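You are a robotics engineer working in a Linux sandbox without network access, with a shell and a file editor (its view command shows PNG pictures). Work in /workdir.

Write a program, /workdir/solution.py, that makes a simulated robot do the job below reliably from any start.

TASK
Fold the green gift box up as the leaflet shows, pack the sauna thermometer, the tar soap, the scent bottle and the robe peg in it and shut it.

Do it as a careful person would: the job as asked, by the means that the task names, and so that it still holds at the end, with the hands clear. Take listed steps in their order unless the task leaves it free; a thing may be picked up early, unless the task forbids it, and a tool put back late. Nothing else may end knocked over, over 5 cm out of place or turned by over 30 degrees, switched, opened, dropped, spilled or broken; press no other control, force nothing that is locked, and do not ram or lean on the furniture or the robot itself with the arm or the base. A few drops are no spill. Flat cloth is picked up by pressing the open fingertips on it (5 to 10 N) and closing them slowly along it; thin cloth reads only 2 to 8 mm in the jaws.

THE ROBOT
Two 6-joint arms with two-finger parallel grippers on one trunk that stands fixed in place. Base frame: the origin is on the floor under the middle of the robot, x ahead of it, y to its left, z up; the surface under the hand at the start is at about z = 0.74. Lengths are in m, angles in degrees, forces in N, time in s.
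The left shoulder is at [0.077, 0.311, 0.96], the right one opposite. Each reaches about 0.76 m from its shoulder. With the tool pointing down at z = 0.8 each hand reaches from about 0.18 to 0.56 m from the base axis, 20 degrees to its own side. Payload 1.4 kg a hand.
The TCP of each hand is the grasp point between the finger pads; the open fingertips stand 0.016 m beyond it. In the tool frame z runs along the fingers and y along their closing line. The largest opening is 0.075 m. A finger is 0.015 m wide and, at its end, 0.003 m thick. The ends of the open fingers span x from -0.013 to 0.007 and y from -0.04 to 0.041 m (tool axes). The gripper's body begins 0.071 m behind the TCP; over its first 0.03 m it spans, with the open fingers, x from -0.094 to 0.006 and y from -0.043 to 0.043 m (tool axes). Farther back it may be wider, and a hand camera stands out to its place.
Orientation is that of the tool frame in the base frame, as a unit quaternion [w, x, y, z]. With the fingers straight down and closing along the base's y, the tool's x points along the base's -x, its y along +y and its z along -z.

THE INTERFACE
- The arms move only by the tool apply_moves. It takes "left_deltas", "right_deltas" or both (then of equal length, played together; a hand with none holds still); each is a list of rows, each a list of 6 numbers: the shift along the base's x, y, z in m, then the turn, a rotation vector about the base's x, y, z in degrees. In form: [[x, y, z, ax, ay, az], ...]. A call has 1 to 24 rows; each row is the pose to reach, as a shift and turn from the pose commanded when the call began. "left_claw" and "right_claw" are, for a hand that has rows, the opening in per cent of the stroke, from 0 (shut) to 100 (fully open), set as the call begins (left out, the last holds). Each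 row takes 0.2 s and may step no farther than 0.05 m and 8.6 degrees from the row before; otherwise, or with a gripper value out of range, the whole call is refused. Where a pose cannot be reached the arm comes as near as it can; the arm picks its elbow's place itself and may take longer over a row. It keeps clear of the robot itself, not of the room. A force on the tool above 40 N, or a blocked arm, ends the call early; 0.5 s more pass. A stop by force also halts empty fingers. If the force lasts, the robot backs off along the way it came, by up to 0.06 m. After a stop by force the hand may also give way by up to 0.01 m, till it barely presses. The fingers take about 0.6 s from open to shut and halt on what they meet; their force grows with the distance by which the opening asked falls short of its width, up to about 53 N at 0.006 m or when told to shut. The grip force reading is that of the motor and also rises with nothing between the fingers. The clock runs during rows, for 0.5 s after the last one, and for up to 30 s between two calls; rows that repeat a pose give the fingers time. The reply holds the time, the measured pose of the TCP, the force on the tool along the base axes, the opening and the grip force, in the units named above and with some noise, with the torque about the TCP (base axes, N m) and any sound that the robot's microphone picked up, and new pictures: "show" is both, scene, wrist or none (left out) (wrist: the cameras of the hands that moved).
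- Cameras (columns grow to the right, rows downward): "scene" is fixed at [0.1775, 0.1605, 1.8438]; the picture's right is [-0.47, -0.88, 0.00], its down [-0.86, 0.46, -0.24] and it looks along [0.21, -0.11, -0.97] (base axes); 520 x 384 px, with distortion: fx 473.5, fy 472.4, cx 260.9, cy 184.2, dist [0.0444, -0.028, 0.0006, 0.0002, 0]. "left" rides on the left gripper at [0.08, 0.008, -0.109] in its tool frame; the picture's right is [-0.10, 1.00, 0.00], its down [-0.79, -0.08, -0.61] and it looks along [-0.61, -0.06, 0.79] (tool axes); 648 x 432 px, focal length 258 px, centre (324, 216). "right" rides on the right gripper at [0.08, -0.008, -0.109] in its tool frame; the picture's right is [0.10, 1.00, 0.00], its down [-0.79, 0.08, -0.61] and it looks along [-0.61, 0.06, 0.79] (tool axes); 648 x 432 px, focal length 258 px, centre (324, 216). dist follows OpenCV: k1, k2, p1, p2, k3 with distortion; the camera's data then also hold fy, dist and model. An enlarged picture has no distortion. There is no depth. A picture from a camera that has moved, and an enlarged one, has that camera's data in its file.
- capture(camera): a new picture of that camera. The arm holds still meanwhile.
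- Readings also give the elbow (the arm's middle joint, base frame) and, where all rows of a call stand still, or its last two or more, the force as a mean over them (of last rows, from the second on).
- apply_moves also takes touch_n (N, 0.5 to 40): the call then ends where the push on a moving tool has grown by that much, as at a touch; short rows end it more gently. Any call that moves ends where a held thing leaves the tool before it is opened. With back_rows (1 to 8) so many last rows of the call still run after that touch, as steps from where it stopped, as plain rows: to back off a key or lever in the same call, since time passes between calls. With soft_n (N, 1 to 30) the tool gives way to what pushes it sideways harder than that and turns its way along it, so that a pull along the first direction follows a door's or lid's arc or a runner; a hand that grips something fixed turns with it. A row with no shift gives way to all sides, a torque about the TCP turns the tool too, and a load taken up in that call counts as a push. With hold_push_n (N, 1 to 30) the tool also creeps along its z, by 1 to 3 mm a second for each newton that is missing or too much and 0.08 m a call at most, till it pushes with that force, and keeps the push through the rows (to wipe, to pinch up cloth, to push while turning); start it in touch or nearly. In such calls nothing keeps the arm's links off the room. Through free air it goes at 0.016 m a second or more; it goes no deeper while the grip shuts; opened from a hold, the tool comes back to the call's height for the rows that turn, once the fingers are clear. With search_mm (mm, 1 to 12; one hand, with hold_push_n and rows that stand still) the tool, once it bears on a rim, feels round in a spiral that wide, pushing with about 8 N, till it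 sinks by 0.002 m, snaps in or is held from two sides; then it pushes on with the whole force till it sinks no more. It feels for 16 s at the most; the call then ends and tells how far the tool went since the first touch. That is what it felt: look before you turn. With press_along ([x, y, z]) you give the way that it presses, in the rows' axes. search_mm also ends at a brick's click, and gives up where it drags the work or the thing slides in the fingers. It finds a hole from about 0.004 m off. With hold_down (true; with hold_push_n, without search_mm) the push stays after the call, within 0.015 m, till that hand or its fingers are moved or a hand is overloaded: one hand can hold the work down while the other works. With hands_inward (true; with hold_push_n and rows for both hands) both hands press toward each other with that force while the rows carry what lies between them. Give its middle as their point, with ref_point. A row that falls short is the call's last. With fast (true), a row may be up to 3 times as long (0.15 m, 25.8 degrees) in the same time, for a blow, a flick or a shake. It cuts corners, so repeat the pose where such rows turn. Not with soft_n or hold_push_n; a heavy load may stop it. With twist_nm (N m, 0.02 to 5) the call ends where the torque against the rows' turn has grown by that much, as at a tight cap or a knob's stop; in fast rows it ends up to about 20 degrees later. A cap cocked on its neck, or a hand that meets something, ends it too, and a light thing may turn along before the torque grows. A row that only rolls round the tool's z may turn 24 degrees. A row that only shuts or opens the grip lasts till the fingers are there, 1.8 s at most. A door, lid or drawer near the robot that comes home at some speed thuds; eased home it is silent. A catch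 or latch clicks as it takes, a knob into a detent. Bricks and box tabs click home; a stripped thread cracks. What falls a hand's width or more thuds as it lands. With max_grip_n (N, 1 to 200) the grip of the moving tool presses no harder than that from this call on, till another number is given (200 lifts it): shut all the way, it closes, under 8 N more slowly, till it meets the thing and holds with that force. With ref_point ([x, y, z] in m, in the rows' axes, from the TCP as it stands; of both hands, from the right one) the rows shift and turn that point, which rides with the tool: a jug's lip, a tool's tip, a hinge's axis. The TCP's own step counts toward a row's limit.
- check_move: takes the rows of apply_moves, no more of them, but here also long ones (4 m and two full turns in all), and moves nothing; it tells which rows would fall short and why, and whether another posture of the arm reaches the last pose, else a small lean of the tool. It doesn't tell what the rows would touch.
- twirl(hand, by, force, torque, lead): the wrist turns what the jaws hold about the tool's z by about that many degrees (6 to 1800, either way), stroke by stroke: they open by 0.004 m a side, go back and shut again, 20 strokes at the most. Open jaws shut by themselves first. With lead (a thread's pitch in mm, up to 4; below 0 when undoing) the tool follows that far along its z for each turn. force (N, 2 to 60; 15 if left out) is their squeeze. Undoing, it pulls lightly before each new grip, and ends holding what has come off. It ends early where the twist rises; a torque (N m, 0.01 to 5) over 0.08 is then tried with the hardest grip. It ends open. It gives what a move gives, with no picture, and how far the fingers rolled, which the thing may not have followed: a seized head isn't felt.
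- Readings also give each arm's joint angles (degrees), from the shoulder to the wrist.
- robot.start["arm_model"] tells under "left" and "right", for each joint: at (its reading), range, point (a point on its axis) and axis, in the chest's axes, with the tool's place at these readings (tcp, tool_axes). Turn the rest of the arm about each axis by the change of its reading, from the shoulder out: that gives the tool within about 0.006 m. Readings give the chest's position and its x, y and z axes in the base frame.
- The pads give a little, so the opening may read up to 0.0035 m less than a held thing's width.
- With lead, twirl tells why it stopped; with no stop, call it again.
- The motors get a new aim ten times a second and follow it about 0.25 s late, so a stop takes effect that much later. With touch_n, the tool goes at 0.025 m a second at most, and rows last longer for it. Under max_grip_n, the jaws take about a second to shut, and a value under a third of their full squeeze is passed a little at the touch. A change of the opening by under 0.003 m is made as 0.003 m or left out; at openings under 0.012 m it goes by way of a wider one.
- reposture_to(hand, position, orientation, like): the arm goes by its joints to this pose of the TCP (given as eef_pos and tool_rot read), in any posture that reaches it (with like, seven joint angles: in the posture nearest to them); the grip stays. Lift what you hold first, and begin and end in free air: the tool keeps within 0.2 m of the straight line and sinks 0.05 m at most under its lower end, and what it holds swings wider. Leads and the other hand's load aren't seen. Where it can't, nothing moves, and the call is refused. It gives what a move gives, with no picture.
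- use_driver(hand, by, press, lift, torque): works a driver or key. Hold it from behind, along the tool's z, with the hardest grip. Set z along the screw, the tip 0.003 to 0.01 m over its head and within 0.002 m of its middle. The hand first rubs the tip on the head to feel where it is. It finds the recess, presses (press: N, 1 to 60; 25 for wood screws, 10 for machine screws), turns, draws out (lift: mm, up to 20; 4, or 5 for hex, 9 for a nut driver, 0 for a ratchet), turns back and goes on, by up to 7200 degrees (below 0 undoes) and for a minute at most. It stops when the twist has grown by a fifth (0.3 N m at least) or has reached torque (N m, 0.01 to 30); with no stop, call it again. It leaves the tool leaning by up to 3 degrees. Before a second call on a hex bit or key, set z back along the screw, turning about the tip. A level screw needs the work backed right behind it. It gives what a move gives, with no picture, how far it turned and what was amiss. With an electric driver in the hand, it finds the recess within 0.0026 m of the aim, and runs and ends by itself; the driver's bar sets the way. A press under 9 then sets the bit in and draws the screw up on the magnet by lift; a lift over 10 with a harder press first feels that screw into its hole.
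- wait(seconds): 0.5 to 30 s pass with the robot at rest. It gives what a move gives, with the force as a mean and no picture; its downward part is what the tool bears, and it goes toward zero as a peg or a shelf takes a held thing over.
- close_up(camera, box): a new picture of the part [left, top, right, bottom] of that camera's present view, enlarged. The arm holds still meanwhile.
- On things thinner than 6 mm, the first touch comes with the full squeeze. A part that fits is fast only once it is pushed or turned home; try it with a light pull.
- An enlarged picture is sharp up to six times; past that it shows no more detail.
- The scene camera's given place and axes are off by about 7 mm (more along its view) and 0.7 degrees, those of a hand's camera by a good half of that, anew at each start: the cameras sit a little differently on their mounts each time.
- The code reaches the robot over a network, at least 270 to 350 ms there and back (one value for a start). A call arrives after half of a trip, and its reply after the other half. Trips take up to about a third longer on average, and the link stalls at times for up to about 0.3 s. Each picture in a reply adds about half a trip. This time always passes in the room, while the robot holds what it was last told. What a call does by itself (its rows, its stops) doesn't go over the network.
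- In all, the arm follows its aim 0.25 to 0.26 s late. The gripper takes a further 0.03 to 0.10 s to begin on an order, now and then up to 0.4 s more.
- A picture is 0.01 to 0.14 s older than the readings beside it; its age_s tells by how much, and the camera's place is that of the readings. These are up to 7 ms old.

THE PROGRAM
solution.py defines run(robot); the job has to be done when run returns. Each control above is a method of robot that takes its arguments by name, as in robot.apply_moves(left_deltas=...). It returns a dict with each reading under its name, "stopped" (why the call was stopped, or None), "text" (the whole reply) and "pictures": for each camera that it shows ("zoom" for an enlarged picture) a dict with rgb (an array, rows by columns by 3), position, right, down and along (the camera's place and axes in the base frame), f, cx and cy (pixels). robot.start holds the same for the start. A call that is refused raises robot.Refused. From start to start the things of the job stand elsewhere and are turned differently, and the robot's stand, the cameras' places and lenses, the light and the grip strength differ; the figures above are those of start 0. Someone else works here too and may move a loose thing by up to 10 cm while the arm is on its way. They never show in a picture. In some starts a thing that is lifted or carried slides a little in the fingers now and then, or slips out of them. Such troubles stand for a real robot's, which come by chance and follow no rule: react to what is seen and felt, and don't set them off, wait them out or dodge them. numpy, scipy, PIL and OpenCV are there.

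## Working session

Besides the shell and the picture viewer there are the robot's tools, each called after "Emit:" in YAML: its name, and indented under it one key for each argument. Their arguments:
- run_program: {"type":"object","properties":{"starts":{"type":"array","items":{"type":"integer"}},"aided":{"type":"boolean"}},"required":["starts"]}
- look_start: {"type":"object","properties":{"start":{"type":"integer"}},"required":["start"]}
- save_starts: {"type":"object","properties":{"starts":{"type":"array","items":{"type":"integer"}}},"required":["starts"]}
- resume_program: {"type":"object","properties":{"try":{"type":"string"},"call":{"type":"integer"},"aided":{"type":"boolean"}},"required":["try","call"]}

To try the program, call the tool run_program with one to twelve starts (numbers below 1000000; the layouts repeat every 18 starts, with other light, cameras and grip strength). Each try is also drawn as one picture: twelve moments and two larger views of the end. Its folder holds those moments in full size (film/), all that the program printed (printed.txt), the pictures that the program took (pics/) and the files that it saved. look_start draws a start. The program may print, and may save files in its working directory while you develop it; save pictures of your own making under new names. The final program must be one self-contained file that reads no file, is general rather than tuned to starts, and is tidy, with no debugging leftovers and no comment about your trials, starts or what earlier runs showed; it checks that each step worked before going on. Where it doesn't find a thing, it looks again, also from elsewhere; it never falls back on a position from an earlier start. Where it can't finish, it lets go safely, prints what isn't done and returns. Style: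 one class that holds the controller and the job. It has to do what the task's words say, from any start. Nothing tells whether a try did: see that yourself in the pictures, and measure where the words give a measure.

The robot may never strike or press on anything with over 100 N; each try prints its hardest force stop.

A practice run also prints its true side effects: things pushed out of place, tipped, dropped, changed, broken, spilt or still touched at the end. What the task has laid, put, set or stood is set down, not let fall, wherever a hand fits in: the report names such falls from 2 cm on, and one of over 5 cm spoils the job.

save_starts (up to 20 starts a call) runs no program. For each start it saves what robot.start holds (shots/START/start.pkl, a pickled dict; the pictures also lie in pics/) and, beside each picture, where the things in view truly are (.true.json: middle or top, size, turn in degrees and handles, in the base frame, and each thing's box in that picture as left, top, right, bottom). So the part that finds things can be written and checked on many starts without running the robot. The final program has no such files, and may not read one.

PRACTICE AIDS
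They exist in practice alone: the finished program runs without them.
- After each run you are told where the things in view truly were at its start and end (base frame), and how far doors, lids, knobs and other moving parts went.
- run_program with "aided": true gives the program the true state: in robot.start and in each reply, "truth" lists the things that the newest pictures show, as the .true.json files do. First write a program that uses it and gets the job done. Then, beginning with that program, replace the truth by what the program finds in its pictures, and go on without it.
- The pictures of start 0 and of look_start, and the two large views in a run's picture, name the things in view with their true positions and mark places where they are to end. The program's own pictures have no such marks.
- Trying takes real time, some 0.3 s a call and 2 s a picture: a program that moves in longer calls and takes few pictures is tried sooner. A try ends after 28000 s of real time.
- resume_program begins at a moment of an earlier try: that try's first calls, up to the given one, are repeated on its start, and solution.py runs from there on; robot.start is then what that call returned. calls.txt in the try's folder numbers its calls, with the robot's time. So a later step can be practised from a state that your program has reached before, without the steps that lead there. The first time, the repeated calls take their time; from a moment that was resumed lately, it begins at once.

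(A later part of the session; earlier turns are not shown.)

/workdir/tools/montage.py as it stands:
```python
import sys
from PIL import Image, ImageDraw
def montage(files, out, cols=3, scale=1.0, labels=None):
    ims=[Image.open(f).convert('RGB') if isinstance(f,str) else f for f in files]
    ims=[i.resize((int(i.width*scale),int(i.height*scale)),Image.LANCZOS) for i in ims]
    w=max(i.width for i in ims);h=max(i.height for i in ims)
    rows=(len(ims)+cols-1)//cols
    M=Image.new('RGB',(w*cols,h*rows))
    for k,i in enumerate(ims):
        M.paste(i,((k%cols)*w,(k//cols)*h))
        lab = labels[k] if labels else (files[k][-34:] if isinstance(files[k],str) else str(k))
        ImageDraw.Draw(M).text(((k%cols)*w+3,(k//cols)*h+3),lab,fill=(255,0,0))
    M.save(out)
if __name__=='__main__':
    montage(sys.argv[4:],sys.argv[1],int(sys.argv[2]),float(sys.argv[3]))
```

```bash
cd /workdir; cat dev/ex.py
```

```text
from fold1 import *
class Count:
    def __init__(s,robot,n=0): s._r=robot; s.n=n; s.start=robot.start; s.Refused=robot.Refused
    def __getattr__(s,k):
        f=getattr(s._r,k)
        def g(**a): s.n+=1; return f(**a)
        return g
def begin(robot,src=None):
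    C=Ctl(Count(robot),'0'); C.scene=pickle.load(open('/workdir/shots/0/start.pkl','rb'))['pictures']['scene']
    if src:
        d=pickle.load(open(f'/workdir/runs/{src}.pkl','rb')); C.robot.n=d['n']; C.truth=d['truth']; C.B=d['B']; C.note(robot.start)
        for h in C.hands.values(): h.cmd,h.q,h.F,h.lean=d[h.name]
    return C
def mark(C,tag):
    pickle.dump({'n':C.robot.n,'truth':C.truth,'B':C.B,**{h.name:(h.cmd,h.q,h.F,h.lean) for h in C.hands.values()}},open(f'{tag}.pkl','wb'))
    print('MARK',tag,C.robot.n,C.state())
def up(T,z): return pose(p=[0,0,z])@T
def park(C,*hs):
    W={}
    for h in hs:
        for z in (.88,.85,.83,.81,0):
            W[h.name]=up(h.goal,max(0,z-h.goal[2,3]))
            if h.solve(W[h.name])[1]: break
    C.go(**W)
    C.go(**{h.name:tool([.3,.42 if h is C.L else -.42,.93]) for h in hs},joint='home')
def look(C,P=None,half=110):
    C.zoom(apply(C.B,[0,0,0] if P is None else P),half); C.B=C.tbox()
def drag(C,x,y,yaw,pl=(0,-.10),pr=(0,.2),n=4):
    B0=C.tbox(); y0=np.degrees(np.arctan2(B0[1,0],B0[0,0])); dy=(yaw-y0+180)%360-180
    def at(k,h):
        B=pose(rot(Z,y0+dy*k),B0[:3,3]*(1-k)+k*np.array([x,y,.74]))
        return tool(apply(B,[*(pl if h is C.L else pr),.003]),(-35 if h is C.L else 35)+dy*(k-.5))
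    C.go(left=up(at(0,C.L),.05),right=up(at(0,C.R),.05),left_claw=0,right_claw=0,joint='home')
    C.go(**{h.name:[at(0,h),(at(0,h),[0,0,-n])] for h in (C.L,C.R)},step=.015)
    def F(h): d=at(1,h)[:3,3]-at(0,h)[:3,3]; return unit(d)*n*.35+[0,0,-n]
    C.go(**{h.name:[(at(k,h),F(h)) for k in (.5,1)]+[(at(1,h),[0,0,-n])] for h in (C.L,C.R)},step=.01)
    print('drag err',[(h.tip[:3,3]-at(1,h)[:3,3]).round(4) for h in (C.L,C.R)])
    C.go(**{h.name:[at(1,h),up(at(1,h),.05)] for h in (C.L,C.R)},step=.015); look(C); print(C.state())
def fold(C,h,key,at,sg,G=17,n=27,final=.025):
    K=Crease(C,h,key,at,sg); a=.018
    C.move(h,K.T(a,.07,3,.07),claw=93,joint='home'); look(C,apply(inv(C.B),K.P(0)),70)
    for i in range(9):
        th=K.ang()
        if th>56: break
        a=min(.035,.066-K.L*np.cos(np.radians(th))) if th>5 else .018
        K.land(a,n)
        if th<5:
            K.go(a,h.width,1,n,1,.2,max_grip_n=G)
            t=-30; K.go(a,h.width-.002,t,n,0,.4,turn=4); K.rep('tilt')
        else:
            for t in (-14,-28,-42):
                K.go(a,h.width-.003,t,n,0,.3,turn=4,max_grip_n=10); K.rep('tilt')
                if h.width<.026: break
        K.release(a,t)
    a=K.L+.004; K.refresh()
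    C.move(h,[K.T(a,.075,3,.008),(K.T(a,.075,-5),*K.W(a,22)),(K.T(a,.075,-22),*K.W(a,22))],step=.012,dF=6); K.rep('lean')
    for w in (.05,.035,final):
        K.go(a,w,-30,22,0,.2,claw=w/.00075,max_grip_n=16,hold=2); K.rep(f'w {w}')
    K.release(a,-30)
    C.move(h,K.T(a,.075,0,.07))
def btool(C,p,yaw=0,tilt=0,toward=0):
    """tool pose given in the canonical frame (box yaw 180); p in box mm"""
    a=np.degrees(np.arctan2(-C.B[1,0],-C.B[0,0]))
    return tool(apply(C.B,np.array(p)/1000),yaw+a,tilt,toward+a)
def angs(C): return {v:C.truth[k]['now'] for k,v in NAMES.items() if k in C.truth}
def bvec(C,v): return C.B[:3,:3]@np.array(v,float)
def hold(C,h,T,n=22,claw=100):
    C.move(h,up(T,.07),claw=claw,joint='home',max_grip_n=200)
    C.move(h,[up(T,.005),T,(T,[0,0,-n])],step=.02,dF=6)
def unhold(C,h):
    T=h.goal; C.move(h,[T,up(T,.08)],step=.025,dF=8)
def ear(C,h,key,f=1,r=.038,hg=.032,end=175,yaw=None,tilt=0,tw=0,wait=0):
    par,pv,ax,_=PANELS[key]; sx=1 if key[-1]=='R' else -1; sy=np.sign(pv[1])
    S=C.B@frames(angs(C))[par]
    if yaw is None: yaw=50 if sy<0 else -50
    def at(phi,e=.006):
        E=S@about(pv,ax,phi); p=apply(E,[sx*(.1015+hg),pv[1]+sy*r,-e])
        return btool(C,apply(inv(C.B),p)*1000,yaw,tilt,tw),E[:3,2]
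    p0=min(0,angs(C)[key]); T0=at(p0,.018)[0]
    C.move(h,up(T0,.04),claw=0,joint='home')
    C.move(h,[T0]+[at(p)[0] for p in np.linspace(p0,0,4)],step=.015)
    for part in ((15,30,45,60,75,90),(105,120,135,150),(165,end)):
        C.move(h,[(at(p)[0],at(p)[1]*f) for p in part],step=.012)
        print(key,part[-1],'err',((h.tip[:3,3]-h.goal[:3,3])@C.B[:3,:3]*1000).round(0),angs(C)[key],angs(C)[par],g_(C))
    waits(C,wait); C.move(h,[at(140)[0],up(at(130)[0],.04)],step=.015)
    print(C.state())
_cx=np.load('/workdir/dev/coll.npy')
def gap(C,ql,qr):
    S=_cx[:-4].reshape(-1,4); P=[]
    for h,q in ((C.L,ql),(C.R,qr)):
        T,J,_=h.kin.fk(q,True); P.append(np.r_[apply(T@TIP,S[:,:3]),[J[4],J[3],J[3]*.75+J[2]*.25,J[3]*.5+J[2]*.5]])
    r=np.r_[S[:,3],_cx[-4:]]
    return (np.linalg.norm(P[0][:,None]-P[1][None],axis=-1)-r[:,None]-r[None]).min()
def cq(h): return h.q+h.give(h.q,h.F)
def g_(C): return f'gap {gap(C,cq(C.L),cq(C.R))*1000:.0f}'
def A(C,*ks): a=angs(C); return ' '.join(f'{k}={a[k]:.0f}' for k in ks)
def err(C,h,K): 
    e=(h.tip[:3,3]-h.goal[:3,3])@K.K[:3,:3]*1000; return f'e {e[0]:.0f},{e[2]:.0f}'
def roll(C,L,R):
    K=Crease(C,L,'front',.02,1); B0=C.box()[:3,3]
    H=btool(C,[0,45,3],0,28,90); hold(C,R,H,n=24,claw=0)
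    def P(u,z,w,t,fu=0,fz=0): T=K.T(-u/1000,w/1000,t,z/1000); return (T,K.V(fu,fz),K.P(u/1000,z/1000))
    def step(way,**kw):
        r=C.move(L,way,step=.012,**kw)
        print(err(C,L,K),A(C,'front','top','inner','sideL','sideR','fearL','fearR'),'w',round(L.width*1000),'F',(L.force@K.K[:3,:3])[[0,2]].round(),'box',((C.box()[:3,3]-B0)*1000).round(),g_(C))
    C.move(L,P(115,60,0,20)[0],claw=0,joint='home'); look(C)
    step([P(115,6,0,20),P(104,6,0,20),P(102,6,0,20,-4,1)])
    def arc(th,r,f): a=np.radians(th+6); return P(r*np.cos(a)+3.5,r*np.sin(a)-6,0,20,-f,3*np.cos(a))
    step([arc(t,99,5) for t in (5,10,20)])
    step([arc(t,97,5) for t in (30,40,50)])
    step([arc(t,92,5) for t in (60,70,80)])
    def top(th,w,t,f=6,r=38): a=np.radians(th); return P(-3-r*np.sin(a),51+r*np.cos(a),w,t,-f*np.cos(a),-f*np.sin(a))
    step([top(15,0,20),top(30,0,20)])
    step([top(50,0,15),top(70,0,10)])
    step([top(90,0,10)])
    return K,P,step,top
def fold2(C,h,key,at,sg,a=.017,n=26,wait=20,press=22,first=False):
    K=Crease(C,h,key,at,sg); L=K.L
    C.move(h,K.T(a,.07,-8,.07),claw=93,joint='home',max_grip_n=200); look(C,apply(inv(C.B),K.P(0)),70)
    K.land(a,n); w0=min(.075,h.width+.007); a=h.width-L if False else a
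    K.go(a,h.width,1,n,1,.2,max_grip_n=17)
    K.go(a,h.width-.004,-30,n,0,.4,turn=4); K.rep('lift')
    if first: K.release(a,-30); return K
    m=17
    for th,rolls in ((16,((-14,.003),(-28,.011),(-42,.021))),(28,((-14,.007),(-30,.02),(-36,.034)))):
        C.move(h,[(K.T(a,w0,t),*K.W(a,m)) for t in (-18,1)],claw=w0/.00075,max_grip_n=200,turn=6,dF=5)
        w=a+L*np.cos(np.radians(th))
        K.go(a,w,1,m,claw=.022/.00075,max_grip_n=7,hold=2); K.rep('regrip'); w=h.width
        C.move(h,[(K.T(a,w-d,t),*K.W(a,m,0,.25)) for t,d in rolls],turn=4,max_grip_n=10); K.rep('roll')
    K.release(a,-36)
    a=L+.004
    C.move(h,[K.T(.017,.075,0,.012),K.T(a,.075,0,.012),(K.T(a,.075,-5),*K.W(a,m)),(K.T(a,.075,-22),*K.W(a,m))],step=.012,dF=6); K.rep('lean')
    for w,t in ((.05,-30),(.032,-33),(.02,-35)):
        K.go(a,w,t,m,0,.2,claw=w/.00075,max_grip_n=12,hold=1); K.rep(f'w {w}')
    w=h.width+.0035
    C.move(h,(K.T(a,w,-12,.006),K.V(0,-press),K.P(-a+w,.01)),claw=w/.00075,max_grip_n=200,hold=1,turn=4); K.rep('press')
    C.note(C.robot.wait(seconds=wait))
    C.move(h,[K.T(a,w,-5,.02),K.T(a-.01,w,0,L*.9),K.T(.03,w,0,L+.02),K.T(.03,w,0,.08)],step=.012,dF=6); K.rep('free')
    return K
def slide(C,h,x,y,yaw,at=(0,0),tyaw=0,n=10):
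    B0=C.tbox(); B1=pose(rot(Z,yaw),[x,y,.74]); a0=np.degrees(np.arctan2(-B0[1,0],-B0[0,0]))
    T0=tool(apply(B0,[*at,.003]),a0+tyaw); T1=B1@inv(B0)@T0
    C.move(h,up(T0,.07),claw=100,joint='home',max_grip_n=200); C.move(h,[up(T0,.004),(T0,[0,0,-n])],step=.02,dF=5)
    G=h.tip; D=B1@inv(B0); want=D@G; T=T1
    for i in range(3):
        C.move(h,(T,[0,0,-n]),step=.012,turn=3)
        e=want[:3,3]-h.tip[:3,3]; e[2]=0; w=np.degrees(rotvec(want[:3,:3]@h.tip[:3,:3].T))[2]
        print('slide err',(e*1000).round(),round(w,1))
        if np.linalg.norm(e)<.003 and abs(w)<1: break
        T=pose(p=e)@about(T[:3,3],Z,w)@T
    C.move(h,[(T1,[0,0,-n]),T1,up(T1,.07)],step=.02,dF=5); look(C); print(C.state())
def fold3(C,h,key,at,sg,goal=90,wait=15,first=False):
    K=Crease(C,h,key,at,sg); L=K.L
    C.move(h,K.T(.02,.075,-8,.07),claw=100,joint='home',max_grip_n=200)
    for i in range(9):
        look(C,apply(inv(C.B),K.P(0)),70); K.refresh(); th=K.ang()
        if first and th>6 or th>goal: return
        e=L*np.cos(np.radians(th)); a=min(L+.01,.069-e); n=25
        if th<5: a=min(a,.02)
        if a>L-.006: n=20
        C.move(h,[K.T(a,.075,-4,.05),K.T(a,.075,3,.008),K.T(a,.075,3),(K.T(a,.075,3),*K.W(a,n))],step=.015,dF=6,claw=100)
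        if a>L-.006:
            C.move(h,(K.T(a,.075,-18),*K.W(a,n)),turn=5)
            for w,t in ((.05,-30),(.034,-34),(.021,-35)):
                K.go(a,w,t,n,0,.2,claw=w/.00075,max_grip_n=14,hold=1)
            K.rep('swept'); w=h.width
            if a>L+.004:
                t=-22 if L>.045 else -3
                C.move(h,(K.T(a,w,t,.005),K.V(0,-24),K.P(-a+w,.01)),hold=1,turn=4); K.rep('press')
            C.note(C.robot.wait(seconds=wait)); t=-30
        else:
            K.go(a,a+e+.002,3,n,claw=.022/.00075,max_grip_n=7,hold=2); K.rep('grip'); w=h.width
            if th<5:
                t=-22; K.go(a,w,1,n,1,.2,max_grip_n=17); K.go(a,w-.003,t,n,0,.4,turn=4); K.rep('lift')
            else:
                for t in (-15,-42):
                    K.go(a,h.width-(.006 if t>-20 else .012),t,n,0,.2,turn=4,max_grip_n=10); K.rep('roll')
                    if h.width<.036: break
            C.note(C.robot.wait(seconds=4))
        w=min(.075,h.width+.025)
        C.move(h,[(K.T(a,w,t*.8),*K.W(a,n*.6)),(K.T(a,.075,t*.4),*K.W(a,n*.5)),K.T(a,.075,-5),K.T(a,.075,-5,.07)],max_grip_n=200,claw=100,dF=6,step=.02); K.rep('open')
def shift(C,h,key,at,sg,x,y,yaw):
    K=Crease(C,h,key,at,sg); T=K.T(0,0,0,.024); T1=pose(rot(Z,yaw),[x,y,.74])@inv(C.B)@T
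    C.move(h,up(T,.055),claw=50,joint='home',max_grip_n=200); C.move(h,T,step=.02); C.move(h,T,claw=0,max_grip_n=20,hold=2)
    C.move(h,T1,step=.012,turn=3); print('shift err',((h.tip[:3,3]-T1[:3,3])*1000).round(),h.width)
    C.move(h,[T1,T1,up(T1,.055)],claw=50,max_grip_n=200,step=.02); C.B=pose(rot(Z,yaw),[x,y,.74]); look(C); print(C.state())
def sweep(C,h,key,at,sg,H=10,V=4.5,tilt=0,wait=15,press=20,end=160):
    """outer pad lifts the edge; tilt: lean about the closing line"""
    K=Crease(C,h,key,at,sg); L=K.L; th0=K.ang(); B0=C.box()
    def P(u,z,w,t,fu=0,fz=0):
        T=K.T(0,w,t,0); o=apply(T,[0,sg*w/2,0]); T=pose(p=K.P(u,z)-o)@T
        T=about(K.P(u,z),K.K[:3,0],tilt)@T
        return (T,K.V(fu,fz),K.P(u,z))
    def step(way,**kw):
        C.move(h,way,**{'step':.01,**kw}); B=C.box()
        print(err(C,h,K),f'th {K.ang():.0f} F',(h.force@K.K[:3,:3])[[0,2]].round(),'box',((B[:3,3]-B0[:3,3])*1000).round()[:2],round(np.degrees(rotvec(B[:3,:3]@B0[:3,:3].T)[2])),g_(C))
    w=.075; e=L*np.cos(np.radians(th0)); dep=min(.012,L*np.sin(np.radians(th0)))
    C.move(h,P(e+.007,.07,w,-3)[0],claw=100,joint='home',max_grip_n=200)
    z0=L*np.sin(np.radians(th0))-dep
    C.move(h,[P(e+.008,z0+.01,w,3),P(e+.007,z0,w,3.5,0,-2 if th0<4 else 0)],step=.015)
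    step([P(e,z0,w,3.5,-2,-2 if th0<4 else 0),P(e,z0,w,3.5,-H,-1)])
    def arc(th,H,V,d=0): a=np.radians(th); return P(L*np.cos(a),L*np.sin(a)-dep-d,w,3.5,-H,V)
    step([arc(th0,H,V),arc(th0+8,H,V)],dF=1.5)
    step([arc(t,H*.8,V*.6) for t in (20,30) if t>th0+8] or arc(th0+10,H*.7,V*.5))
    step([arc(45,5,1,.002),arc(60,4,0,.005),arc(80,4,0,.01-dep)])
    r=L-.01
    def face(th,w,t,f): a=np.radians(th); return P(r*np.cos(a)+.0015*np.sin(a),.0015+r*np.sin(a)-.0015*np.cos(a),w,t,-f*np.sin(a),f*np.cos(a))
    step([face(100,.05,0,4),face(120,.03,0,5)],claw=40)
    step([face(135,0,0,6),face(147,0,0,8)],claw=0)
    step([face(end,0,0,press)],hold=1)
    C.note(C.robot.wait(seconds=wait))
    step([face(150,0,0,0),face(120,0,0,0),face(95,0,0,0),P(.02,L+.01,0,0),P(.02,.08,0,0)],step=.015,dF=6)
def waits(C,t):
    while t>0: C.note(C.robot.wait(seconds=min(30,t))); t-=30
def over(C,h,key,at,sg,wait=15,n=16,press=0):
    K=Crease(C,h,key,at,sg); L=K.L; th=K.ang(); a=min(L+.006,.070-L*np.cos(np.radians(th)))
    C.move(h,K.T(a,.075,-4,.07),claw=100,joint='home',max_grip_n=200)
    C.move(h,[K.T(a,.075,-4,.008),K.T(a,.075,-4),(K.T(a,.075,-8),*K.W(a,n)),(K.T(a,.075,-20),*K.W(a,n))],step=.015,dF=6)
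    for w,t in ((.05,-28),(.034,-30),(.021,-30)):
        K.go(a,w,t,n,0,.2,claw=w/.00075,max_grip_n=14,hold=1)
    K.rep('swept')
    w=h.width
    if press:
        C.move(h,(K.T(a,w,-22,.005),K.V(0,-press),K.P(-a+w,.01)),hold=1,turn=4); K.rep('press')
    waits(C,wait); K.rep('waited'); t=-30; w=min(.075,h.width+.025)
    C.move(h,[(K.T(a,w,t*.8),*K.W(a,n*.6)),(K.T(a,.075,t*.4),*K.W(a,n*.5)),K.T(a,.075,-5),K.T(a,.075,-5,.07)],max_grip_n=200,claw=100,dF=6,step=.02); K.rep('open')
import shape
def gp(C):
    b=[shape.body(h.kin,h.state()[0]+h.off,h.width) for h in (C.L,C.R)]
    return f'gap {shape.between(*b)*1000:.0f}'
def sweep2(C,h,o,key,at,sg,lean,Th,N=22,H=10,t0=6,wait=15,press=12,end=150):
    K=Crease(C,h,key,at,sg); L=K.L; th0=K.ang(); B0=C.box()
    def P(u,z,w,t,fu=0,fz=0):
        R=K.K[:3,:3]@rot(X,lean)@rot(Y,t)@np.stack([Y*sg,X*sg,-Z],1)
        T=pose(R,K.P(u,z))@pose(p=[0,-sg*w/2,0])
        return (T,K.V(fu,fz),K.P(u,z))
    def step(way,**kw):
        hw=[(Th,np.array([0,0,-N])-.4*x[1]*[1,1,0]) for x in way]
        if 'claw' in kw: kw[h.name+'_claw']=kw.pop('claw')
        C.go(**{h.name:way,o.name:hw},**{'step':.01,**kw}); B=C.box()
        tip=apply(inv(K.K)@h.tip,[0,sg*h.width/2,0])*1000
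        print(f'tip {tip[0]:.0f},{tip[2]:.1f}',err(C,h,K),f'th {K.ang():.0f} F',(h.force@K.K[:3,:3])[[0,2]].round(),'box',((B[:3,3]-B0[:3,3])*1000).round()[:2],round(np.degrees(rotvec(B[:3,:3]@B0[:3,:3].T)[2])),gp(C))
    w=.075; e=L*np.cos(np.radians(th0)); dep=min(.012,L*np.sin(np.radians(th0))); z0=L*np.sin(np.radians(th0))-dep
    zl=.007*abs(np.sin(np.radians(lean))); z0+=zl
    C.move(h,P(e+.008,.07,w,0)[0],claw=100,joint='home',max_grip_n=200)
    dn=-2 if th0<6 else 0
    step([P(e+.008,z0+.01,w,t0),P(e+.007,z0,w,t0,0,dn)],step=.015)
    step([P(e,z0,w,t0,-2,dn),P(e,z0,w,t0,-H,-1)])
    def arc(th,H,V,d=0): a=np.radians(th); return P(L*np.cos(a),L*np.sin(a)-dep-d+zl,w,t0,-H,V)
    step([arc(th0,H,2)],dF=1.5)
    step([arc(th0,H,4),arc(th0+5,H,4.5)],dF=1.5)
    step([arc(t,H*.7,3) for t in (20,30) if t>th0+8] or [arc(th0+10,H*.7,2)])
    step([arc(45,5,1,.002),arc(60,4,0,.005),arc(80,4,0,.01-dep)])
    r=L-.01
    def face(th,w,t,f): a=np.radians(th); return P(r*np.cos(a)+.0015*np.sin(a),.0015+r*np.sin(a)-.0015*np.cos(a),w,t,-f*np.sin(a),f*np.cos(a))
    step([face(90,.03,0,4),face(105,.03,0,4),face(120,.03,0,5)],claw=40)
    step([face(135,.03,0,6),face(end,.03,0,press)],hold=1)
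    waits(C,wait)
    step([face(140,.03,0,0),face(120,.03,0,0),face(95,.03,0,0),face(75,.03,0,0),P(.02,.08,.03,0)],step=.015,dF=6)
class Sweep(Crease):
    def __init__(s,C,h,o,key,at,sg,lean,Th,N=22,t0=6):
        super().__init__(C,h,key,at,sg); s.o,s.lean,s.Th,s.N,s.t0=o,lean,Th,N,t0; s.B0=C.box(); s.zl=.007*abs(np.sin(np.radians(lean)))
    def pad(s,u,z,w,t,fu=0,fz=0):
        R=s.K[:3,:3]@rot(X,s.lean)@rot(Y,t)@np.stack([Y*s.sg,X*s.sg,-Z],1)
        return (pose(R,s.P(u,z+s.zl))@pose(p=[0,-s.sg*w/2,0]),s.V(fu,fz),s.P(u,z))
    def step(s,way,**kw):
        C,h=s.C,s.h
        hw=[(s.Th,np.array([0,0,-s.N])-.4*x[1]*[1,1,0]) for x in way]
        if 'claw' in kw: kw[h.name+'_claw']=kw.pop('claw')
        C.go(**{h.name:way,s.o.name:hw},**{'step':.01,**kw}); B=C.box()
        tip=apply(inv(s.K)@h.tip,[0,s.sg*h.width/2,0])*1000
        print(f'tip {tip[0]:.0f},{tip[2]:.1f}',err(C,h,s),f'th {s.ang():.0f} F',(h.force@s.K[:3,:3])[[0,2]].round(),'box',((B[:3,3]-s.B0[:3,3])*1000).round()[:2],gp(C))
    def arc(s,th,Fn,Ft,dep=0):
        c,n=np.cos(np.radians(th)),np.sin(np.radians(th))
        return s.pad(s.L*c,s.L*n-dep,.075,s.t0,-Fn*c-Ft*n,Ft*c-Fn*n)
    def come(s):
        s.C.move(s.h,s.pad(s.L+.008,.07,.075,0)[0],claw=100,joint='home',max_grip_n=200)
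    def first(s,Fn=11,Ft=4,top=30):
        L,w,t=s.L,.075,s.t0
        s.step([s.pad(L+.008,.01,w,t),s.pad(L+.007,0,w,t,0,-2),s.pad(L,0,w,t,-3,-2),s.pad(L,0,w,t,-Fn,-1)],step=.015)
        s.step([s.arc(a,Fn,Ft) for a in (0,10,20,top)],dF=1.5,hold=3)
        s.step([s.arc(top*.6,Fn*.6,0),s.arc(8,0,0),s.pad(L+.008,.006,w,t)])
    def rise(s,H=9,Ft=4):
        L,w,t=s.L,.075,s.t0; th0=s.ang(); e=L*np.cos(np.radians(th0)); z=L*np.sin(np.radians(th0)); dep=min(z,.012)
        s.step([s.pad(e+.008,z-dep+.002,w,t),s.pad(e+.007,z-dep,w,t,0,-1),s.pad(e,z-dep,w,t,-3,-1),s.pad(e,z-dep,w,t,-H*.8,-1)],step=.015)
        way=[s.arc(a,Fn,Ft,max(dep,d)) for a,Fn,d in ((15,H,0),(25,H*.8,0),(35,H*.5,.004),(50,H*.3,.008),(65,1,.01),(80,0,.01)) if a>th0+3]
        s.step(way[:2],dF=1.5); s.step(way[2:] or way[-1:])
    def face(s,th,f,w=.03):
        a=np.radians(th); r=s.L-.01
        return s.pad(r*np.cos(a)+.0015*np.sin(a),.0015+r*np.sin(a)-.0015*np.cos(a),w,0,-f*np.sin(a),f*np.cos(a))
    def over(s,end=154,press=17,wait=8,Ft=3.5):
        s.step([s.face(a,Ft) for a in (90,105,120)],claw=40)
        s.step([s.face(135,Ft+1),s.face(end,press)],hold=1)
        waits(s.C,wait)
        s.step([s.face(a,0) for a in (140,120,95,75)]+[s.pad(.02,.08,.03,0)],step=.015,dF=6)
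def nip(C,h,key,at,sg,n=24,G=17,t=-26,wait=4,a=None,lean=0):
    K=Crease(C,h,key,at,sg); K.lean=lean; L=K.L; a=a or .068-L
    C.move(h,K.T(a,.075,-5,.07),claw=100,joint='home',max_grip_n=200)
    C.move(h,[K.T(a,.075,3,.008),K.T(a,.075,3),(K.T(a,.075,3),*K.W(a,n))],step=.015,dF=6)
    K.go(a,a+L+.002,3,n,claw=.022/.00075,max_grip_n=7,hold=2); K.rep('grip'); w=h.width
    K.go(a,w,1,n,1,.2,max_grip_n=G); K.go(a,w-.003,t,n,0,.4,turn=5); K.rep('lift')
    waits(C,wait); K.rep('held')
    w=min(.075,h.width+.025)
    C.move(h,[(K.T(a,w,t*.8),*K.W(a,n*.6)),(K.T(a,.075,t*.4),*K.W(a,n*.5)),K.T(a,.075,-5),K.T(a,.075,-5,.07)],max_grip_n=200,claw=100,dF=6,step=.02); K.rep('open')

def nudge(C,h,key,y,yaw,tilt=0,tw=0,to=97):
    s=1 if key=='sideR' else -1
    def at(u,z): return btool(C,[s*(101.5+u),y,z],yaw,tilt,tw)
    C.move(h,at(25,75),claw=0,joint='home')
    u=6+48*np.cos(np.radians(to))
    C.move(h,[at(25,38),at(12,38),(at(u,38),bvec(C,[-s*1.5,0,0])),(at(u,38),bvec(C,[-s*1.5,0,0]))],step=.01); print('nudge',A(C,key),gp(C))
    C.move(h,[at(20,38),at(20,75)],step=.015); print(C.state())
def ear2(C,h,key,post,f=.7,r=.05,end=170,wait=2,hs=(.012,.030)):
    """post: (phi,yaw,tilt,toward) knots"""
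    par,pv,ax,_=PANELS[key]; sx=1 if key[-1]=='R' else -1; sy=np.sign(pv[1]); post=np.array(post,float)
    S=C.B@frames({par:90})[par]
    def at(phi,e=.006):
        hg=np.interp(phi,[0,70],hs); rr=np.interp(phi,[10,70],[r,.038])
        E=S@about(pv,ax,phi); p=apply(E,[sx*(.1015+hg),pv[1]+sy*rr,-e])
        return btool(C,apply(inv(C.B),p)*1000,*[np.interp(phi,post[:,0],post[:,i]) for i in (1,2,3)]),E[:3,2]
    p0=min(0,angs(C)[key]); T0=at(p0,.022)[0]
    C.move(h,up(T0,.055),claw=0,joint='home')
    C.move(h,[T0]+[at(p)[0] for p in np.linspace(p0,0,4)],step=.015)
    for part in ((15,30,45),(60,75,90),(105,120,135,150),(165,end)):
        C.move(h,[(at(p)[0],at(p)[1]*f) for p in part],step=.012)
        print(key,part[-1],'err',((h.tip[:3,3]-h.goal[:3,3])@C.B[:3,:3]*1000).round(0),angs(C)[key],angs(C)[par],gp(C))
    waits(C,wait); C.move(h,[at(140)[0],up(at(130)[0],.04)],step=.015)
    print(C.state())
def roll2(C,L,R):
    K=Crease(C,L,'front',.0,1); B0=C.box()[:3,3]
    H=btool(C,[0,45,3],0,28,90); hold(C,R,H,n=24,claw=0)
    def P(u,z,w,t,fu=0,fz=0): T=K.T(-u/1000,w/1000,t,z/1000); return (T,K.V(fu,fz),K.P(u/1000,z/1000))
    def step(way,**kw):
        r=C.move(L,way,**{'step':.012,**kw})
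        print(err(C,L,K),A(C,'front','top','inner','sideL','sideR','fearL','fearR'),'w',round(L.width*1000),'F',(L.force@K.K[:3,:3])[[0,2]].round(),'box',((C.box()[:3,3]-B0)*1000).round(),gp(C))
    C.move(L,P(115,60,0,20)[0],claw=0,joint='home'); look(C)
    step([P(115,6,0,20),P(104,6,0,20),P(102,6,0,20,-4,1)])
    def arc(th,d,f,v): a=np.radians(th+6); return P(100*np.cos(a)+3.5,100*np.sin(a)-d,0,20,-f,v)
    step([arc(5,6,5,2),arc(10,7,5,2),arc(20,9,4.5,1.5)])
    step([arc(30,12,4,1),arc(40,15,3.5,1),arc(50,17,3,0)])
    step([arc(t,17,3,0) for t in (60,70,80)])
    def top(th,w,t,f=6,r=33,o=0,mu=.65):
        a=np.radians(th); b=np.radians(min(62,th*.62)); n=np.array([np.cos(a),np.sin(a)]); e=np.array([-np.sin(a),np.cos(a)])
        F=-f*(n+mu*e)
        if F[0]>0: F[0]*=np.interp(th,[90,135],[1,0])
        return P(-6.7*np.sin(b)+r*e[0]+o+1.5*n[0],49.6+6.7*np.cos(b)+r*e[1]+1.5*n[1],w,t,*F)
    step([top(25,0,15,f=3.5,r=35,o=3)])
    step([top(60,48,8,o=3,r=35,f=5)],claw=48/.75,step=.02)
    step([top(75,48,4,o=2,r=35),top(90,48,0,r=34)])
    return K,P,step,top
def rollkit(C,L):
    K=Crease(C,L,'front',.0,1); B0=C.box()[:3,3]
    def P(u,z,w,t,fu=0,fz=0): T=K.T(-u/1000,w/1000,t,z/1000); return (T,K.V(fu,fz),K.P(u/1000,z/1000))
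    def step(way,**kw):
        r=C.move(L,way,**{'step':.012,**kw})
        i=apply(inv(K.K)@L.tip,[0,-L.width/2,0])*1000
        print(f'in {i[0]:.0f},{i[2]:.0f}',A(C,'front','top','inner','sideL','sideR','fearL'),'w %.1f'%(L.width*1000),'g',C.r['left_finger_force'],'F',(L.force@K.K[:3,:3])[[0,2]].round(),'box',((C.box()[:3,3]-B0)*1000).round())
    return K,P,step
def flap1(C,h,key,at,sg,lean=0,n=24,a=.028,G=16,t1=-30,G2=11,t2=-30):
    K=Crease(C,h,key,at,sg); L=K.L; K.lean=lean
    def S(w,t,n,M=0): return (K.T(a,w,t),*K.W(a,n,0,M))
    C.move(h,K.T(a,.075,-5,.07),claw=100,joint='home',max_grip_n=200)
    C.move(h,[K.T(a,.075,3,.008),K.T(a,.075,3),S(.075,3,n)],step=.015,dF=6)
    for i in range(3):
        K.go(a,a+L*np.cos(np.radians(K.ang())),3,n,claw=.03/.00075,max_grip_n=6,hold=2); K.rep('grip'); w=h.width
        if w<.035: break
        dw=(.008,.016,.026)[i]; a=w-L*np.cos(np.radians(K.ang())) if i else w-L
        C.move(h,[S(w,3,n),S(w,-2,n,.2),S(w-dw*.25,t1/2,n-1,.25),S(w-dw,t1,n-6,.2)],turn=8,dF=9,claw=max(.022,w-dw-.008)/.00075,max_grip_n=G2 if i else G); K.rep('roll')
        a=.028
        C.move(h,[S(.075,-5,10),K.T(a,.075,0,.008),K.T(a,.075,3),S(.075,3,n)],claw=100,max_grip_n=200,turn=8,dF=6); K.rep('open')
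    C.move(h,[K.T(a,.075,-5),K.T(a,.075,-5,.07)],max_grip_n=200,claw=100,dF=8,step=.02); K.rep('open')
    look(C); print(C.state())
def nip2(C,h,key,at,sg,lean=0,n=24,a=.018,G=17,t1=-26):
    K=Crease(C,h,key,at,sg); L=K.L; K.lean=lean; wo=min(.075,a+L+.008)
    def S(w,t,n,M=0): return (K.T(a,w,t),*K.W(a,n,0,M))
    C.move(h,K.T(a,wo,-5,.07),claw=wo/.00075,joint='home',max_grip_n=200)
    C.move(h,[K.T(a,wo,2.5,.008),K.T(a,wo,2.5),S(wo,2.5,n)],step=.015,dF=6)
    K.go(a,a+L+.001,3,n,claw=(a+L-.016)/.00075,max_grip_n=7,hold=2); K.rep('grip'); w=h.width
    C.move(h,[S(w,3,n),S(w,-2,n,.2),S(w-.001,t1/2,n-1,.3),S(w-.003,t1,n-5,.3)],turn=7,dF=9,max_grip_n=G); K.rep('roll')
    C.move(h,[S(.075,-8,8),K.T(a,.075,-5,.008),K.T(a,.075,-5,.07)],claw=100,max_grip_n=200,turn=8,dF=6,step=.02); K.rep('open')
def over2(s,end=170,press=6,wait=4,Ft=3.5):
    s.step([s.face(a,Ft) for a in (90,105,120)],claw=40)
    s.step([s.face(135,Ft+1),s.face(150,Ft+1.5),s.face(end,press)],hold=1)
    waits(s.C,wait)
    s.step([s.face(a,0) for a in (140,120,95,75)]+[s.pad(.02,.08,.03,0)],step=.015,dF=6)
def wrench(x):
    if not isinstance(x,tuple): return x,np.zeros(6)
    return x[0],np.r_[x[1],np.cross(x[2]-x[0][:3,3],x[1])+(x[3] if len(x)>3 else 0) if len(x)>2 else np.zeros(3)]
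def cmd_of(h,x):
    T,F=wrench(x); q,ok=h.solve(T,h.kin.at)
    return h.kin.fk(q-h.off-h.sag(q)-BIAS+h.give(q,F)),ok,q
def clear(C,pairs,closer=0):
    """pairs: list of {hand: item}; the check's text, or None if all is reached"""
    rows={h:[] for h in pairs[0]}
    for p in pairs:
        c={h:cmd_of(h,x) for h,x in p.items()}
        if not all(v[1] for v in c.values()): return 'ik'
        mid=np.mean([apply(v[0],[0,0,-.1]) for v in c.values()],0)
        for h,(T,_,_) in c.items():
            d=unit(mid-apply(T,[0,0,-.1]))*closer/2 if len(c)>1 else 0
            rows[h].append(np.r_[T[:3,3]+d-h.cmd[:3,3],np.degrees(rotvec(T[:3,:3]@h.cmd[:3,:3].T))].tolist())
    t=C.robot.check_move(**{h.name+'_deltas':r for h,r in rows.items()})['text']
    return None if 'every' in t else t
def margin(C,S):
    its=[S.pad(S.L+.008,0,.075,S.t0),S.arc(15,9,4),S.arc(50,3,4,.008),S.face(120,3.5),S.face(165,8)]
    P=[{S.h:x,S.o:(S.Th,np.array([0,0,-S.N])-.4*x[1]*[1,1,0])} for x in its]
    m=-1
    for c in (0,.015,.03,.045):
        t=clear(C,P,c)
        if t: break
        m=c
    ph=min(shape.between(*[shape.body(h.kin,cmd_of(h,x)[2],(.075 if i<3 else .03) if h is S.h else 0) for h,x in p.items()]) for i,p in enumerate(P))
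    return m,round(ph*1000),t and t[:110]
def nip3(C,h,key,at,sg,lean=0,n=22,a=.018,G=16,t1=-26):
    K=Crease(C,h,key,at,sg); L=K.L; K.lean=lean; wo=min(.075,a+L+.008)
    def S(w,t,n,M=0): return (K.T(a,w,t),*K.W(a,n,0,M))
    C.move(h,K.T(a,wo,-5,.07),claw=wo/.00075,joint='home',max_grip_n=200)
    C.move(h,[K.T(a,wo,2.5,.008),K.T(a,wo,2.5),S(wo,2.5,n)],step=.015,dF=6)
    C.move(h,S(a+L+.001,3,n),claw=(a+L-.016)/.00075,max_grip_n=7,hold=1); K.rep('grip')
    C.move(h,S(a+L,3,n),max_grip_n=10.5); K.rep('grip'); w=h.width
    C.move(h,[S(w,3,n),S(w,-2,n,.2),S(w-.001,t1/2,n-1,.3),S(w-.003,t1,n-5,.3)],turn=7,dF=9,max_grip_n=G); K.rep('roll')
    C.move(h,[S(.075,-8,8),K.T(a,.075,-5,.008),K.T(a,.075,-5,.07)],claw=100,max_grip_n=200,turn=8,dF=6,step=.02); K.rep('open')
def over3(s,end=165,press=7,wait=3,f=5):
    th=80
    for i in range(7):
        to=min(end,th+38)
        s.step([s.face((th+to)/2,f),s.face(to,f if to<end else max(f,press))],claw=40)
        u,_,z=apply(inv(s.K)@s.h.tip,[0,s.sg*s.h.width/2,0]); th=np.degrees(np.arctan2(z-s.zl,u))%360
        if to==end and th>end-12: break
        f=np.clip(f+(to-th)*.09,3,12); print('   th',round(th),'f',round(f,1))
    waits(s.C,wait)
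    s.step([s.face(a,0) for a in (140,120,95,75)]+[s.pad(.02,.08,.03,0)],step=.015,dF=6)
def lidpt(b,l,d,off=0):
    """point on the lid's outer face, box mm (y,z), and the inward normal"""
    a=np.radians(b); c=np.radians(b+l); n=np.array([-np.sin(c),np.cos(c)])
    return np.array([81.5,1.5])+48.2*np.array([np.cos(a),np.sin(a)])+d*np.array([np.cos(c),np.sin(c)])-(1.5+off)*n,n
def lidkit(C):
    L,R=C.L,C.R
    def P(y,z,t,f=(0,0),x=0): return (btool(C,[x,y,z],0,t,90),bvec(C,[0,*f]))
    def step(way,h=R,**kw):
        C.move(h,way,**{'step':.015,**kw})
        print('e',((h.tip[:3,3]-h.goal[:3,3])@C.B[:3,:3]*1000).round(),'F',(h.force@C.B[:3,:3]).round(),A(C,'back','lid','flap','wingL','wingR'),C.state()[:40],gp(C))
    def on(b,l,t,f=2,d=132,g=(0,0)): p,n=lidpt(b,l,d,2); return P(*p,t,n*f+g)
    return P,step,on
def raise_lid(C):
    L,R=C.L,C.R; P,step,on=lidkit(C)
    K=Crease(C,L,'front',0,1); T=K.T(.003,0,0,.024)
    C.move(L,up(T,.055),claw=50,joint='home',max_grip_n=200); C.move(L,T,step=.02); C.move(L,T,claw=0,hold=2)
    look(C); f=angs(C)['flap']
    G=P(282.7+13*np.cos(np.radians(f)),14,np.clip(90-f,-8,8))[0]
    C.move(R,up(G,.05),claw=60,joint='home'); C.move(R,G,step=.02); C.move(R,G,claw=0,max_grip_n=20,hold=2)
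    def sw(b,f): M=C.B@about([0,.0815,.0015],X,b)@inv(C.B); return (M@G,M[:3,:3]@[0,0,f])
    step([sw(5,1),sw(15,2),sw(28,2),sw(38,2)],step=.025)
    step([sw(24,1),sw(10,0)],step=.025)
    step([sw(10,0),up(sw(10,0)[0],.05)],claw=60,max_grip_n=200)
    def arc(b,d,f,o=0): a=np.radians(b); return P(81.5+202*np.cos(a)+3-d*.36+o,202*np.sin(a)-d+2,20,f)
    C.move(R,up(arc(8,0,(0,0),35)[0],.05),claw=0,joint='home')
    step([arc(8,22,(0,0),35),arc(8,22,(-2,0))])
    step([arc(b,22,(-2.5,1)) for b in (15,25,35,45)]+[arc(b,22,(-2,.5)) for b in (55,65,75)]+[on(85,0,20),on(85,12,20),on(85,25,20)])
    step([on(85,8,20,1),on(70,5,20,.5),on(55,3,25,0),on(35,3,30,0,d=142)],step=.025)
    T=L.goal; C.move(L,[T,T,T,pose(p=[0,0,.05])@T],claw=30,step=.02); look(C)
    H=btool(C,[0,-83,45],0,40,-90)@pose(p=[0,-.006,0]); C.move(L,[H@pose(p=[0,0,-.025])],claw=16); step([H,(H,[0,-3,-10])],h=L,dF=5)
    step([on(55,3,25,1),on(70,5,20,1.5),on(85,10,20,2,g=(0,-.7))]+[on(90,l,20,2,g=(0,-.7)) for l in (20,32,44,56)])
def tuckkit(C):
    def span(l,d=63.5,f=3.5,b=0,t=None,w=75):
        p,n=lidpt(90,l,d,1); t=t or np.degrees(np.arccos((83.5-p[0])/w))
        return (btool(C,[0,*p],0,t,90)@pose(p=[0,-w/2000,0]),bvec(C,[0,*(n*f+[-b,0])]),apply(C.B,np.array([0,*p])/1000))
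    def flap(l,a,r=31,f=0,off=0,t=50):
        p,n=lidpt(90,l,153,-1.5); c=np.radians(90+l+a); e=np.array([np.cos(c),np.sin(c)]); m=np.array([-e[1],e[0]])
        p=p+r*e-(3+off)*m
        return (btool(C,[0,*p],0,t,-90),bvec(C,[0,f,-.2*f]))
    return span,flap
```

Emit:
resume_program:
  try: "076_start0"
  call: 298
  aided: true

```text
start 0: the program ran to its end; ended at 752 s after 22 calls; force stops 0; side effects: none; picture: runs/078_start0/film.png
truly, at the start (base frame, m): green gift box middle [0.347, 0.009, 0.741], turned -166.0 degrees; sauna thermometer middle [0.52, 0.206, 0.752], turned 115.0 degrees; green gift box inside top [0.348, 0.008, 0.743], turned -166.0 degrees; tar soap middle [0.466, 0.365, 0.752], turned -55.0 degrees; scent bottle middle [0.255, -0.38, 0.752], turned -120.0 degrees; robe peg middle [0.385, -0.379, 0.755], turned 104.0 degrees; green gift box lid middle [0.396, -0.191, 0.741], turned to 0.0 degrees (shut 90.0, open 0.0); green gift box right lid wing middle [0.285, -0.222, 0.741], turned to 0.0 degrees (shut 90.0, open 0.0); green gift box back wall middle [0.372, -0.094, 0.741], turned to -0.0 degrees (shut 90.0, open 0.0); green gift box right back ear middle [0.25, -0.123, 0.741], turned to 0.0 degrees (shut 90.0, open 0.0); green gift box lid flap middle [0.419, -0.284, 0.741], turned to 0.0 degrees (shut 90.0, open 0.0); green gift box left lid wing middle [0.509, -0.167, 0.741], turned to 0.0 degrees (shut 90.0, open 0.0); green gift box left back ear middle [0.494, -0.063, 0.741], turned to 0.0 degrees (shut 90.0, open 0.0); green gift box right side middle [0.225, -0.021, 0.741], turned to 0.0 degrees (shut 90.0, open 0.0); green gift box left side middle [0.469, 0.039, 0.741], turned to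 0.0 degrees (shut 90.0, open 0.0); green gift box front wall middle [0.322, 0.112, 0.741], turned to -0.0 degrees (shut 90.0, open 0.0)
truly, at the end (base frame, m): green gift box middle [0.347, 0.025, 0.741], turned 180.0 degrees; sauna thermometer middle [0.53, 0.211, 0.752], turned 117.0 degrees; green gift box inside top [0.347, 0.023, 0.743], turned 180.0 degrees; tar soap middle [0.466, 0.365, 0.752], turned -55.0 degrees; scent bottle middle [0.255, -0.38, 0.752], turned -120.0 degrees; green gift box lid middle [0.347, 0.018, 0.787], turned to 94.6 degrees (shut 90.0, open 0.0); green gift box wall top middle [0.347, 0.104, 0.79], turned to 86.9 degrees (shut 90.0, open 0.0); green gift box back wall middle [0.347, -0.058, 0.766], turned to 87.6 degrees (shut 90.0, open 0.0); green gift box front wall middle [0.347, 0.107, 0.766], turned to 89.4 degrees (shut 90.0, open 0.0); green gift box inner wall middle [0.347, 0.1, 0.766], turned to 92.2 degrees (shut 90.0, open 0.0); green gift box lid flap middle [0.347, 0.095, 0.764], turned to 85.1 degrees (shut 90.0, open 0.0); green gift box left back ear middle [0.421, -0.053, 0.765], turned to 89.5 degrees (shut 90.0, open 0.0); green gift box right back ear middle [0.273, -0.053, 0.765], turned to 89.6 degrees (shut 90.0, open 0.0); green gift box left lid wing middle [0.441, 0.02, 0.768], turned to 100.4 degrees (shut 90.0, open 0.0); green gift box right lid wing middle [0.252, 0.02, 0.768], turned to 95.9 degrees (shut 90.0, open 0.0); green gift box left side middle [0.448, 0.025, 0.766], turned to 91.4 degrees (shut 90.0, open 0.0)
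truly, parts that move: green gift box lid turns from 90 (shut) to 0 (open) degrees: 0 at the start, -0.3 to 94.9 on the way, 94.6 at the end; green gift box right lid wing turns from 90 (shut) to 0 (open) degrees: 0 at the start, 0 to 166.2 on the way, 95.9 at the end; green gift box back wall turns from 90 (shut) to 0 (open) degrees: -0 at the start, -0.3 to 90.5 on the way, 87.6 at the end; green gift box right back ear turns from 90 (shut) to 0 (open) degrees: 0 at the start, 0 to 92.9 on the way, 89.6 at the end; green gift box lid flap turns from 90 (shut) to 0 (open) degrees: 0 at the start, 0 to 130.4 on the way, 85.1 at the end; green gift box left lid wing turns from 90 (shut) to 0 (open) degrees: 0 at the start, 0 to 131.3 on the way, 100.4 at the end; green gift box left back ear turns from 90 (shut) to 0 (open) degrees: 0 at the start, 0 to 90.4 on the way, 89.5 at the end; green gift box right side turns from 90 (shut) to 0 (open) degrees: 0 at the start, 0 to 91.5 on the way, 91.5 at the end
e [-1. -3.  2.] F [-5. -2. -0.] back=90 lid=49 flap=52 wingL=101 wingR=96 box [0.35, 0.012, 0.741] 179.0 tilt 0 fr gap 66
e [-1. -5.  2.] F [ 0. -0.  4.] back=90 lid=49 flap=52 wingL=101 wingR=96 box [0.35, 0.012, 0.741] 179.0 tilt 0 fr gap 96
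e [ 1.  0. -0.] F [-0.  1. -3.] back=90 lid=47 flap=52 wingL=101 wingR=96 box [0.35, 0.015, 0.741] 179.0 tilt 0 fr gap 104
e [-1.  1.  2.] F [5. 1. 1.] back=90 lid=47 flap=52 wingL=101 wingR=96 box [0.35, 0.015, 0.741] 179.0 tilt 0 fr gap 155
e [-0. -2. -1.] F [3. 1. 3.] back=90 lid=65 flap=52 wingL=101 wingR=96 box [0.35, 0.015, 0.741] 179.0 tilt 0 fr gap 149
MARK low 304 box [0.35, 0.015, 0.741] 179.0 tilt 0 front=89 top=87 inner=92 back=90 lid=65 flap=52 sideR=92 sideL=91 fearR=90 fearL=90 bearR=93 bearL=90 wingR=96 wingL=101
e [0. 2. 0.] F [-0. -1.  2.] back=90 lid=65 flap=52 wingL=100 wingR=96 box [0.35, 0.015, 0.741] 179.0 tilt 0 fr gap 115
e [1. 3. 2.] F [-0. -5.  3.] back=90 lid=67 flap=78 wingL=100 wingR=96 box [0.349, 0.017, 0.741] 179.0 tilt 0 f gap 99
e [1. 3. 0.] F [-1. -7.  2.] back=88 lid=70 flap=126 wingL=100 wingR=96 box [0.349, 0.018, 0.741] 179.0 tilt 0 f gap 83
box [0.349, 0.027, 0.741] 180.0 tilt 0 front=89 top=87 inner=92 back=90 lid=74 flap=130 sideR=92 sideL=91 fearR=90 fearL=90 bearR=93 bearL=90 wingR=96 wingL=100
box [0.347, 0.025, 0.741] 180.0 tilt 0 front=89 top=87 inner=92 back=88 lid=94 flap=130 sideR=92 sideL=91 fearR=90 fearL=90 bearR=90 bearL=90 wingR=96 wingL=100
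MARK tucked 314 box [0.347, 0.025, 0.741] 180.0 tilt 0 front=89 top=87 inner=92 back=88 lid=94 flap=130 sideR=92 sideL=91 fearR=90 fearL=90 bearR=90 bearL=90 wingR=96 wingL=100
e [ 0.  3. -3.] F [ 2.  1. 20.] back=88 lid=95 flap=130 wingL=100 wingR=96 box [0.347, 0.024, 0.741] 180.0 tilt 0 f gap 171
MARK down 316 box [0.347, 0.024, 0.741] 180.0 tilt 0 front=89 top=87 inner=92 back=88 lid=95 flap=130 sideR=92 sideL=91 fearR=90 fearL=90 bearR=90 bearL=90 wingR=96 wingL=100
e [-1.  1.  1.] F [-3. -3. -1.] back=88 lid=95 flap=130 wingL=100 wingR=96 box [0.347, 0.025, 0.741] 180.0 tilt 0 f gap 168
e [-1.  0.  1.] F [-1.  0. -1.] back=88 lid=95 flap=85 wingL=100 wingR=96 box [0.347, 0.025, 0.741] 180.0 tilt 0 f gap 168
box [0.347, 0.025, 0.741] 180.0 tilt 0 front=89 top=87 inner=92 back=88 lid=95 flap=85 sideR=92 sideL=91 fearR=90 fearL=90 bearR=90 bearL=90 wingR=96 wingL=100
```

View /workdir/runs/078_start0/film.png

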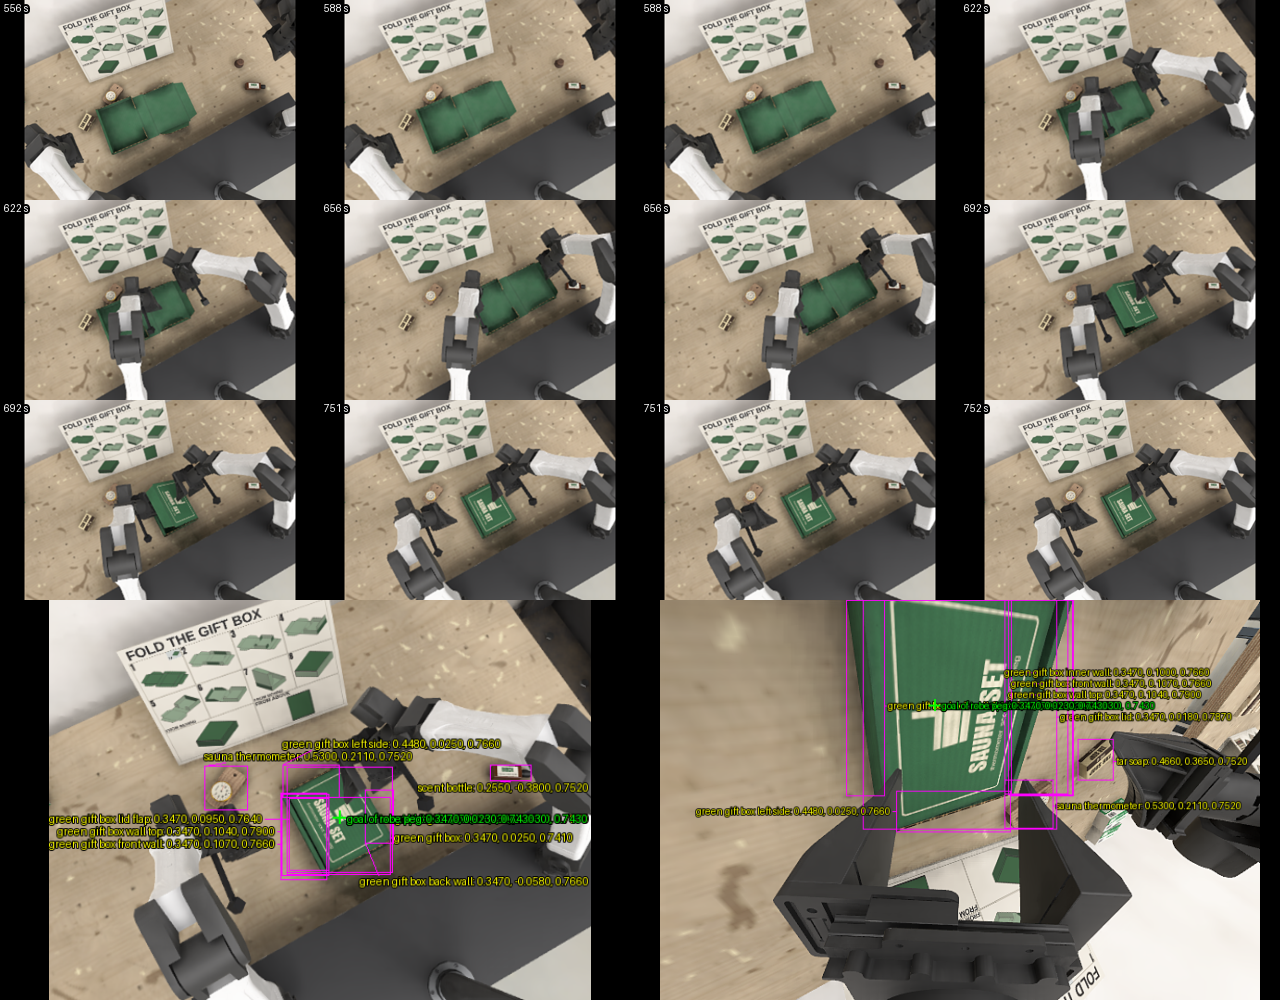

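```bash
cd /workdir
cat tools/last.sh; ls runs/078_start0 runs/078_start0/pics; tools/last.sh zoom 3 0.8 6
```

```text
#!/bin/bash
# montage of the last run's pictures: last.sh pattern cols scale
d=$(ls -d /workdir/runs/*/ | tail -1)
python3 /workdir/tools/montage.py /workdir/view/a.png ${2:-3} ${3:-1} $(ls $d/pics/*${1:-zoom}*.png | grep -v 000_ | tail -${4:-12})
runs/078_start0:
calls.txt
down.pkl
film
film.png
low.pkl
pics
printed.txt
solution.py
tucked.pkl

runs/078_start0/pics:
368_zoom.json
368_zoom.png
375_zoom.json
375_zoom.png
381_zoom.json
381_zoom.png
383_zoom.json
383_zoom.png
385_zoom.json
385_zoom.png
387_zoom.json
387_zoom.png
392_zoom.json
392_zoom.png
```

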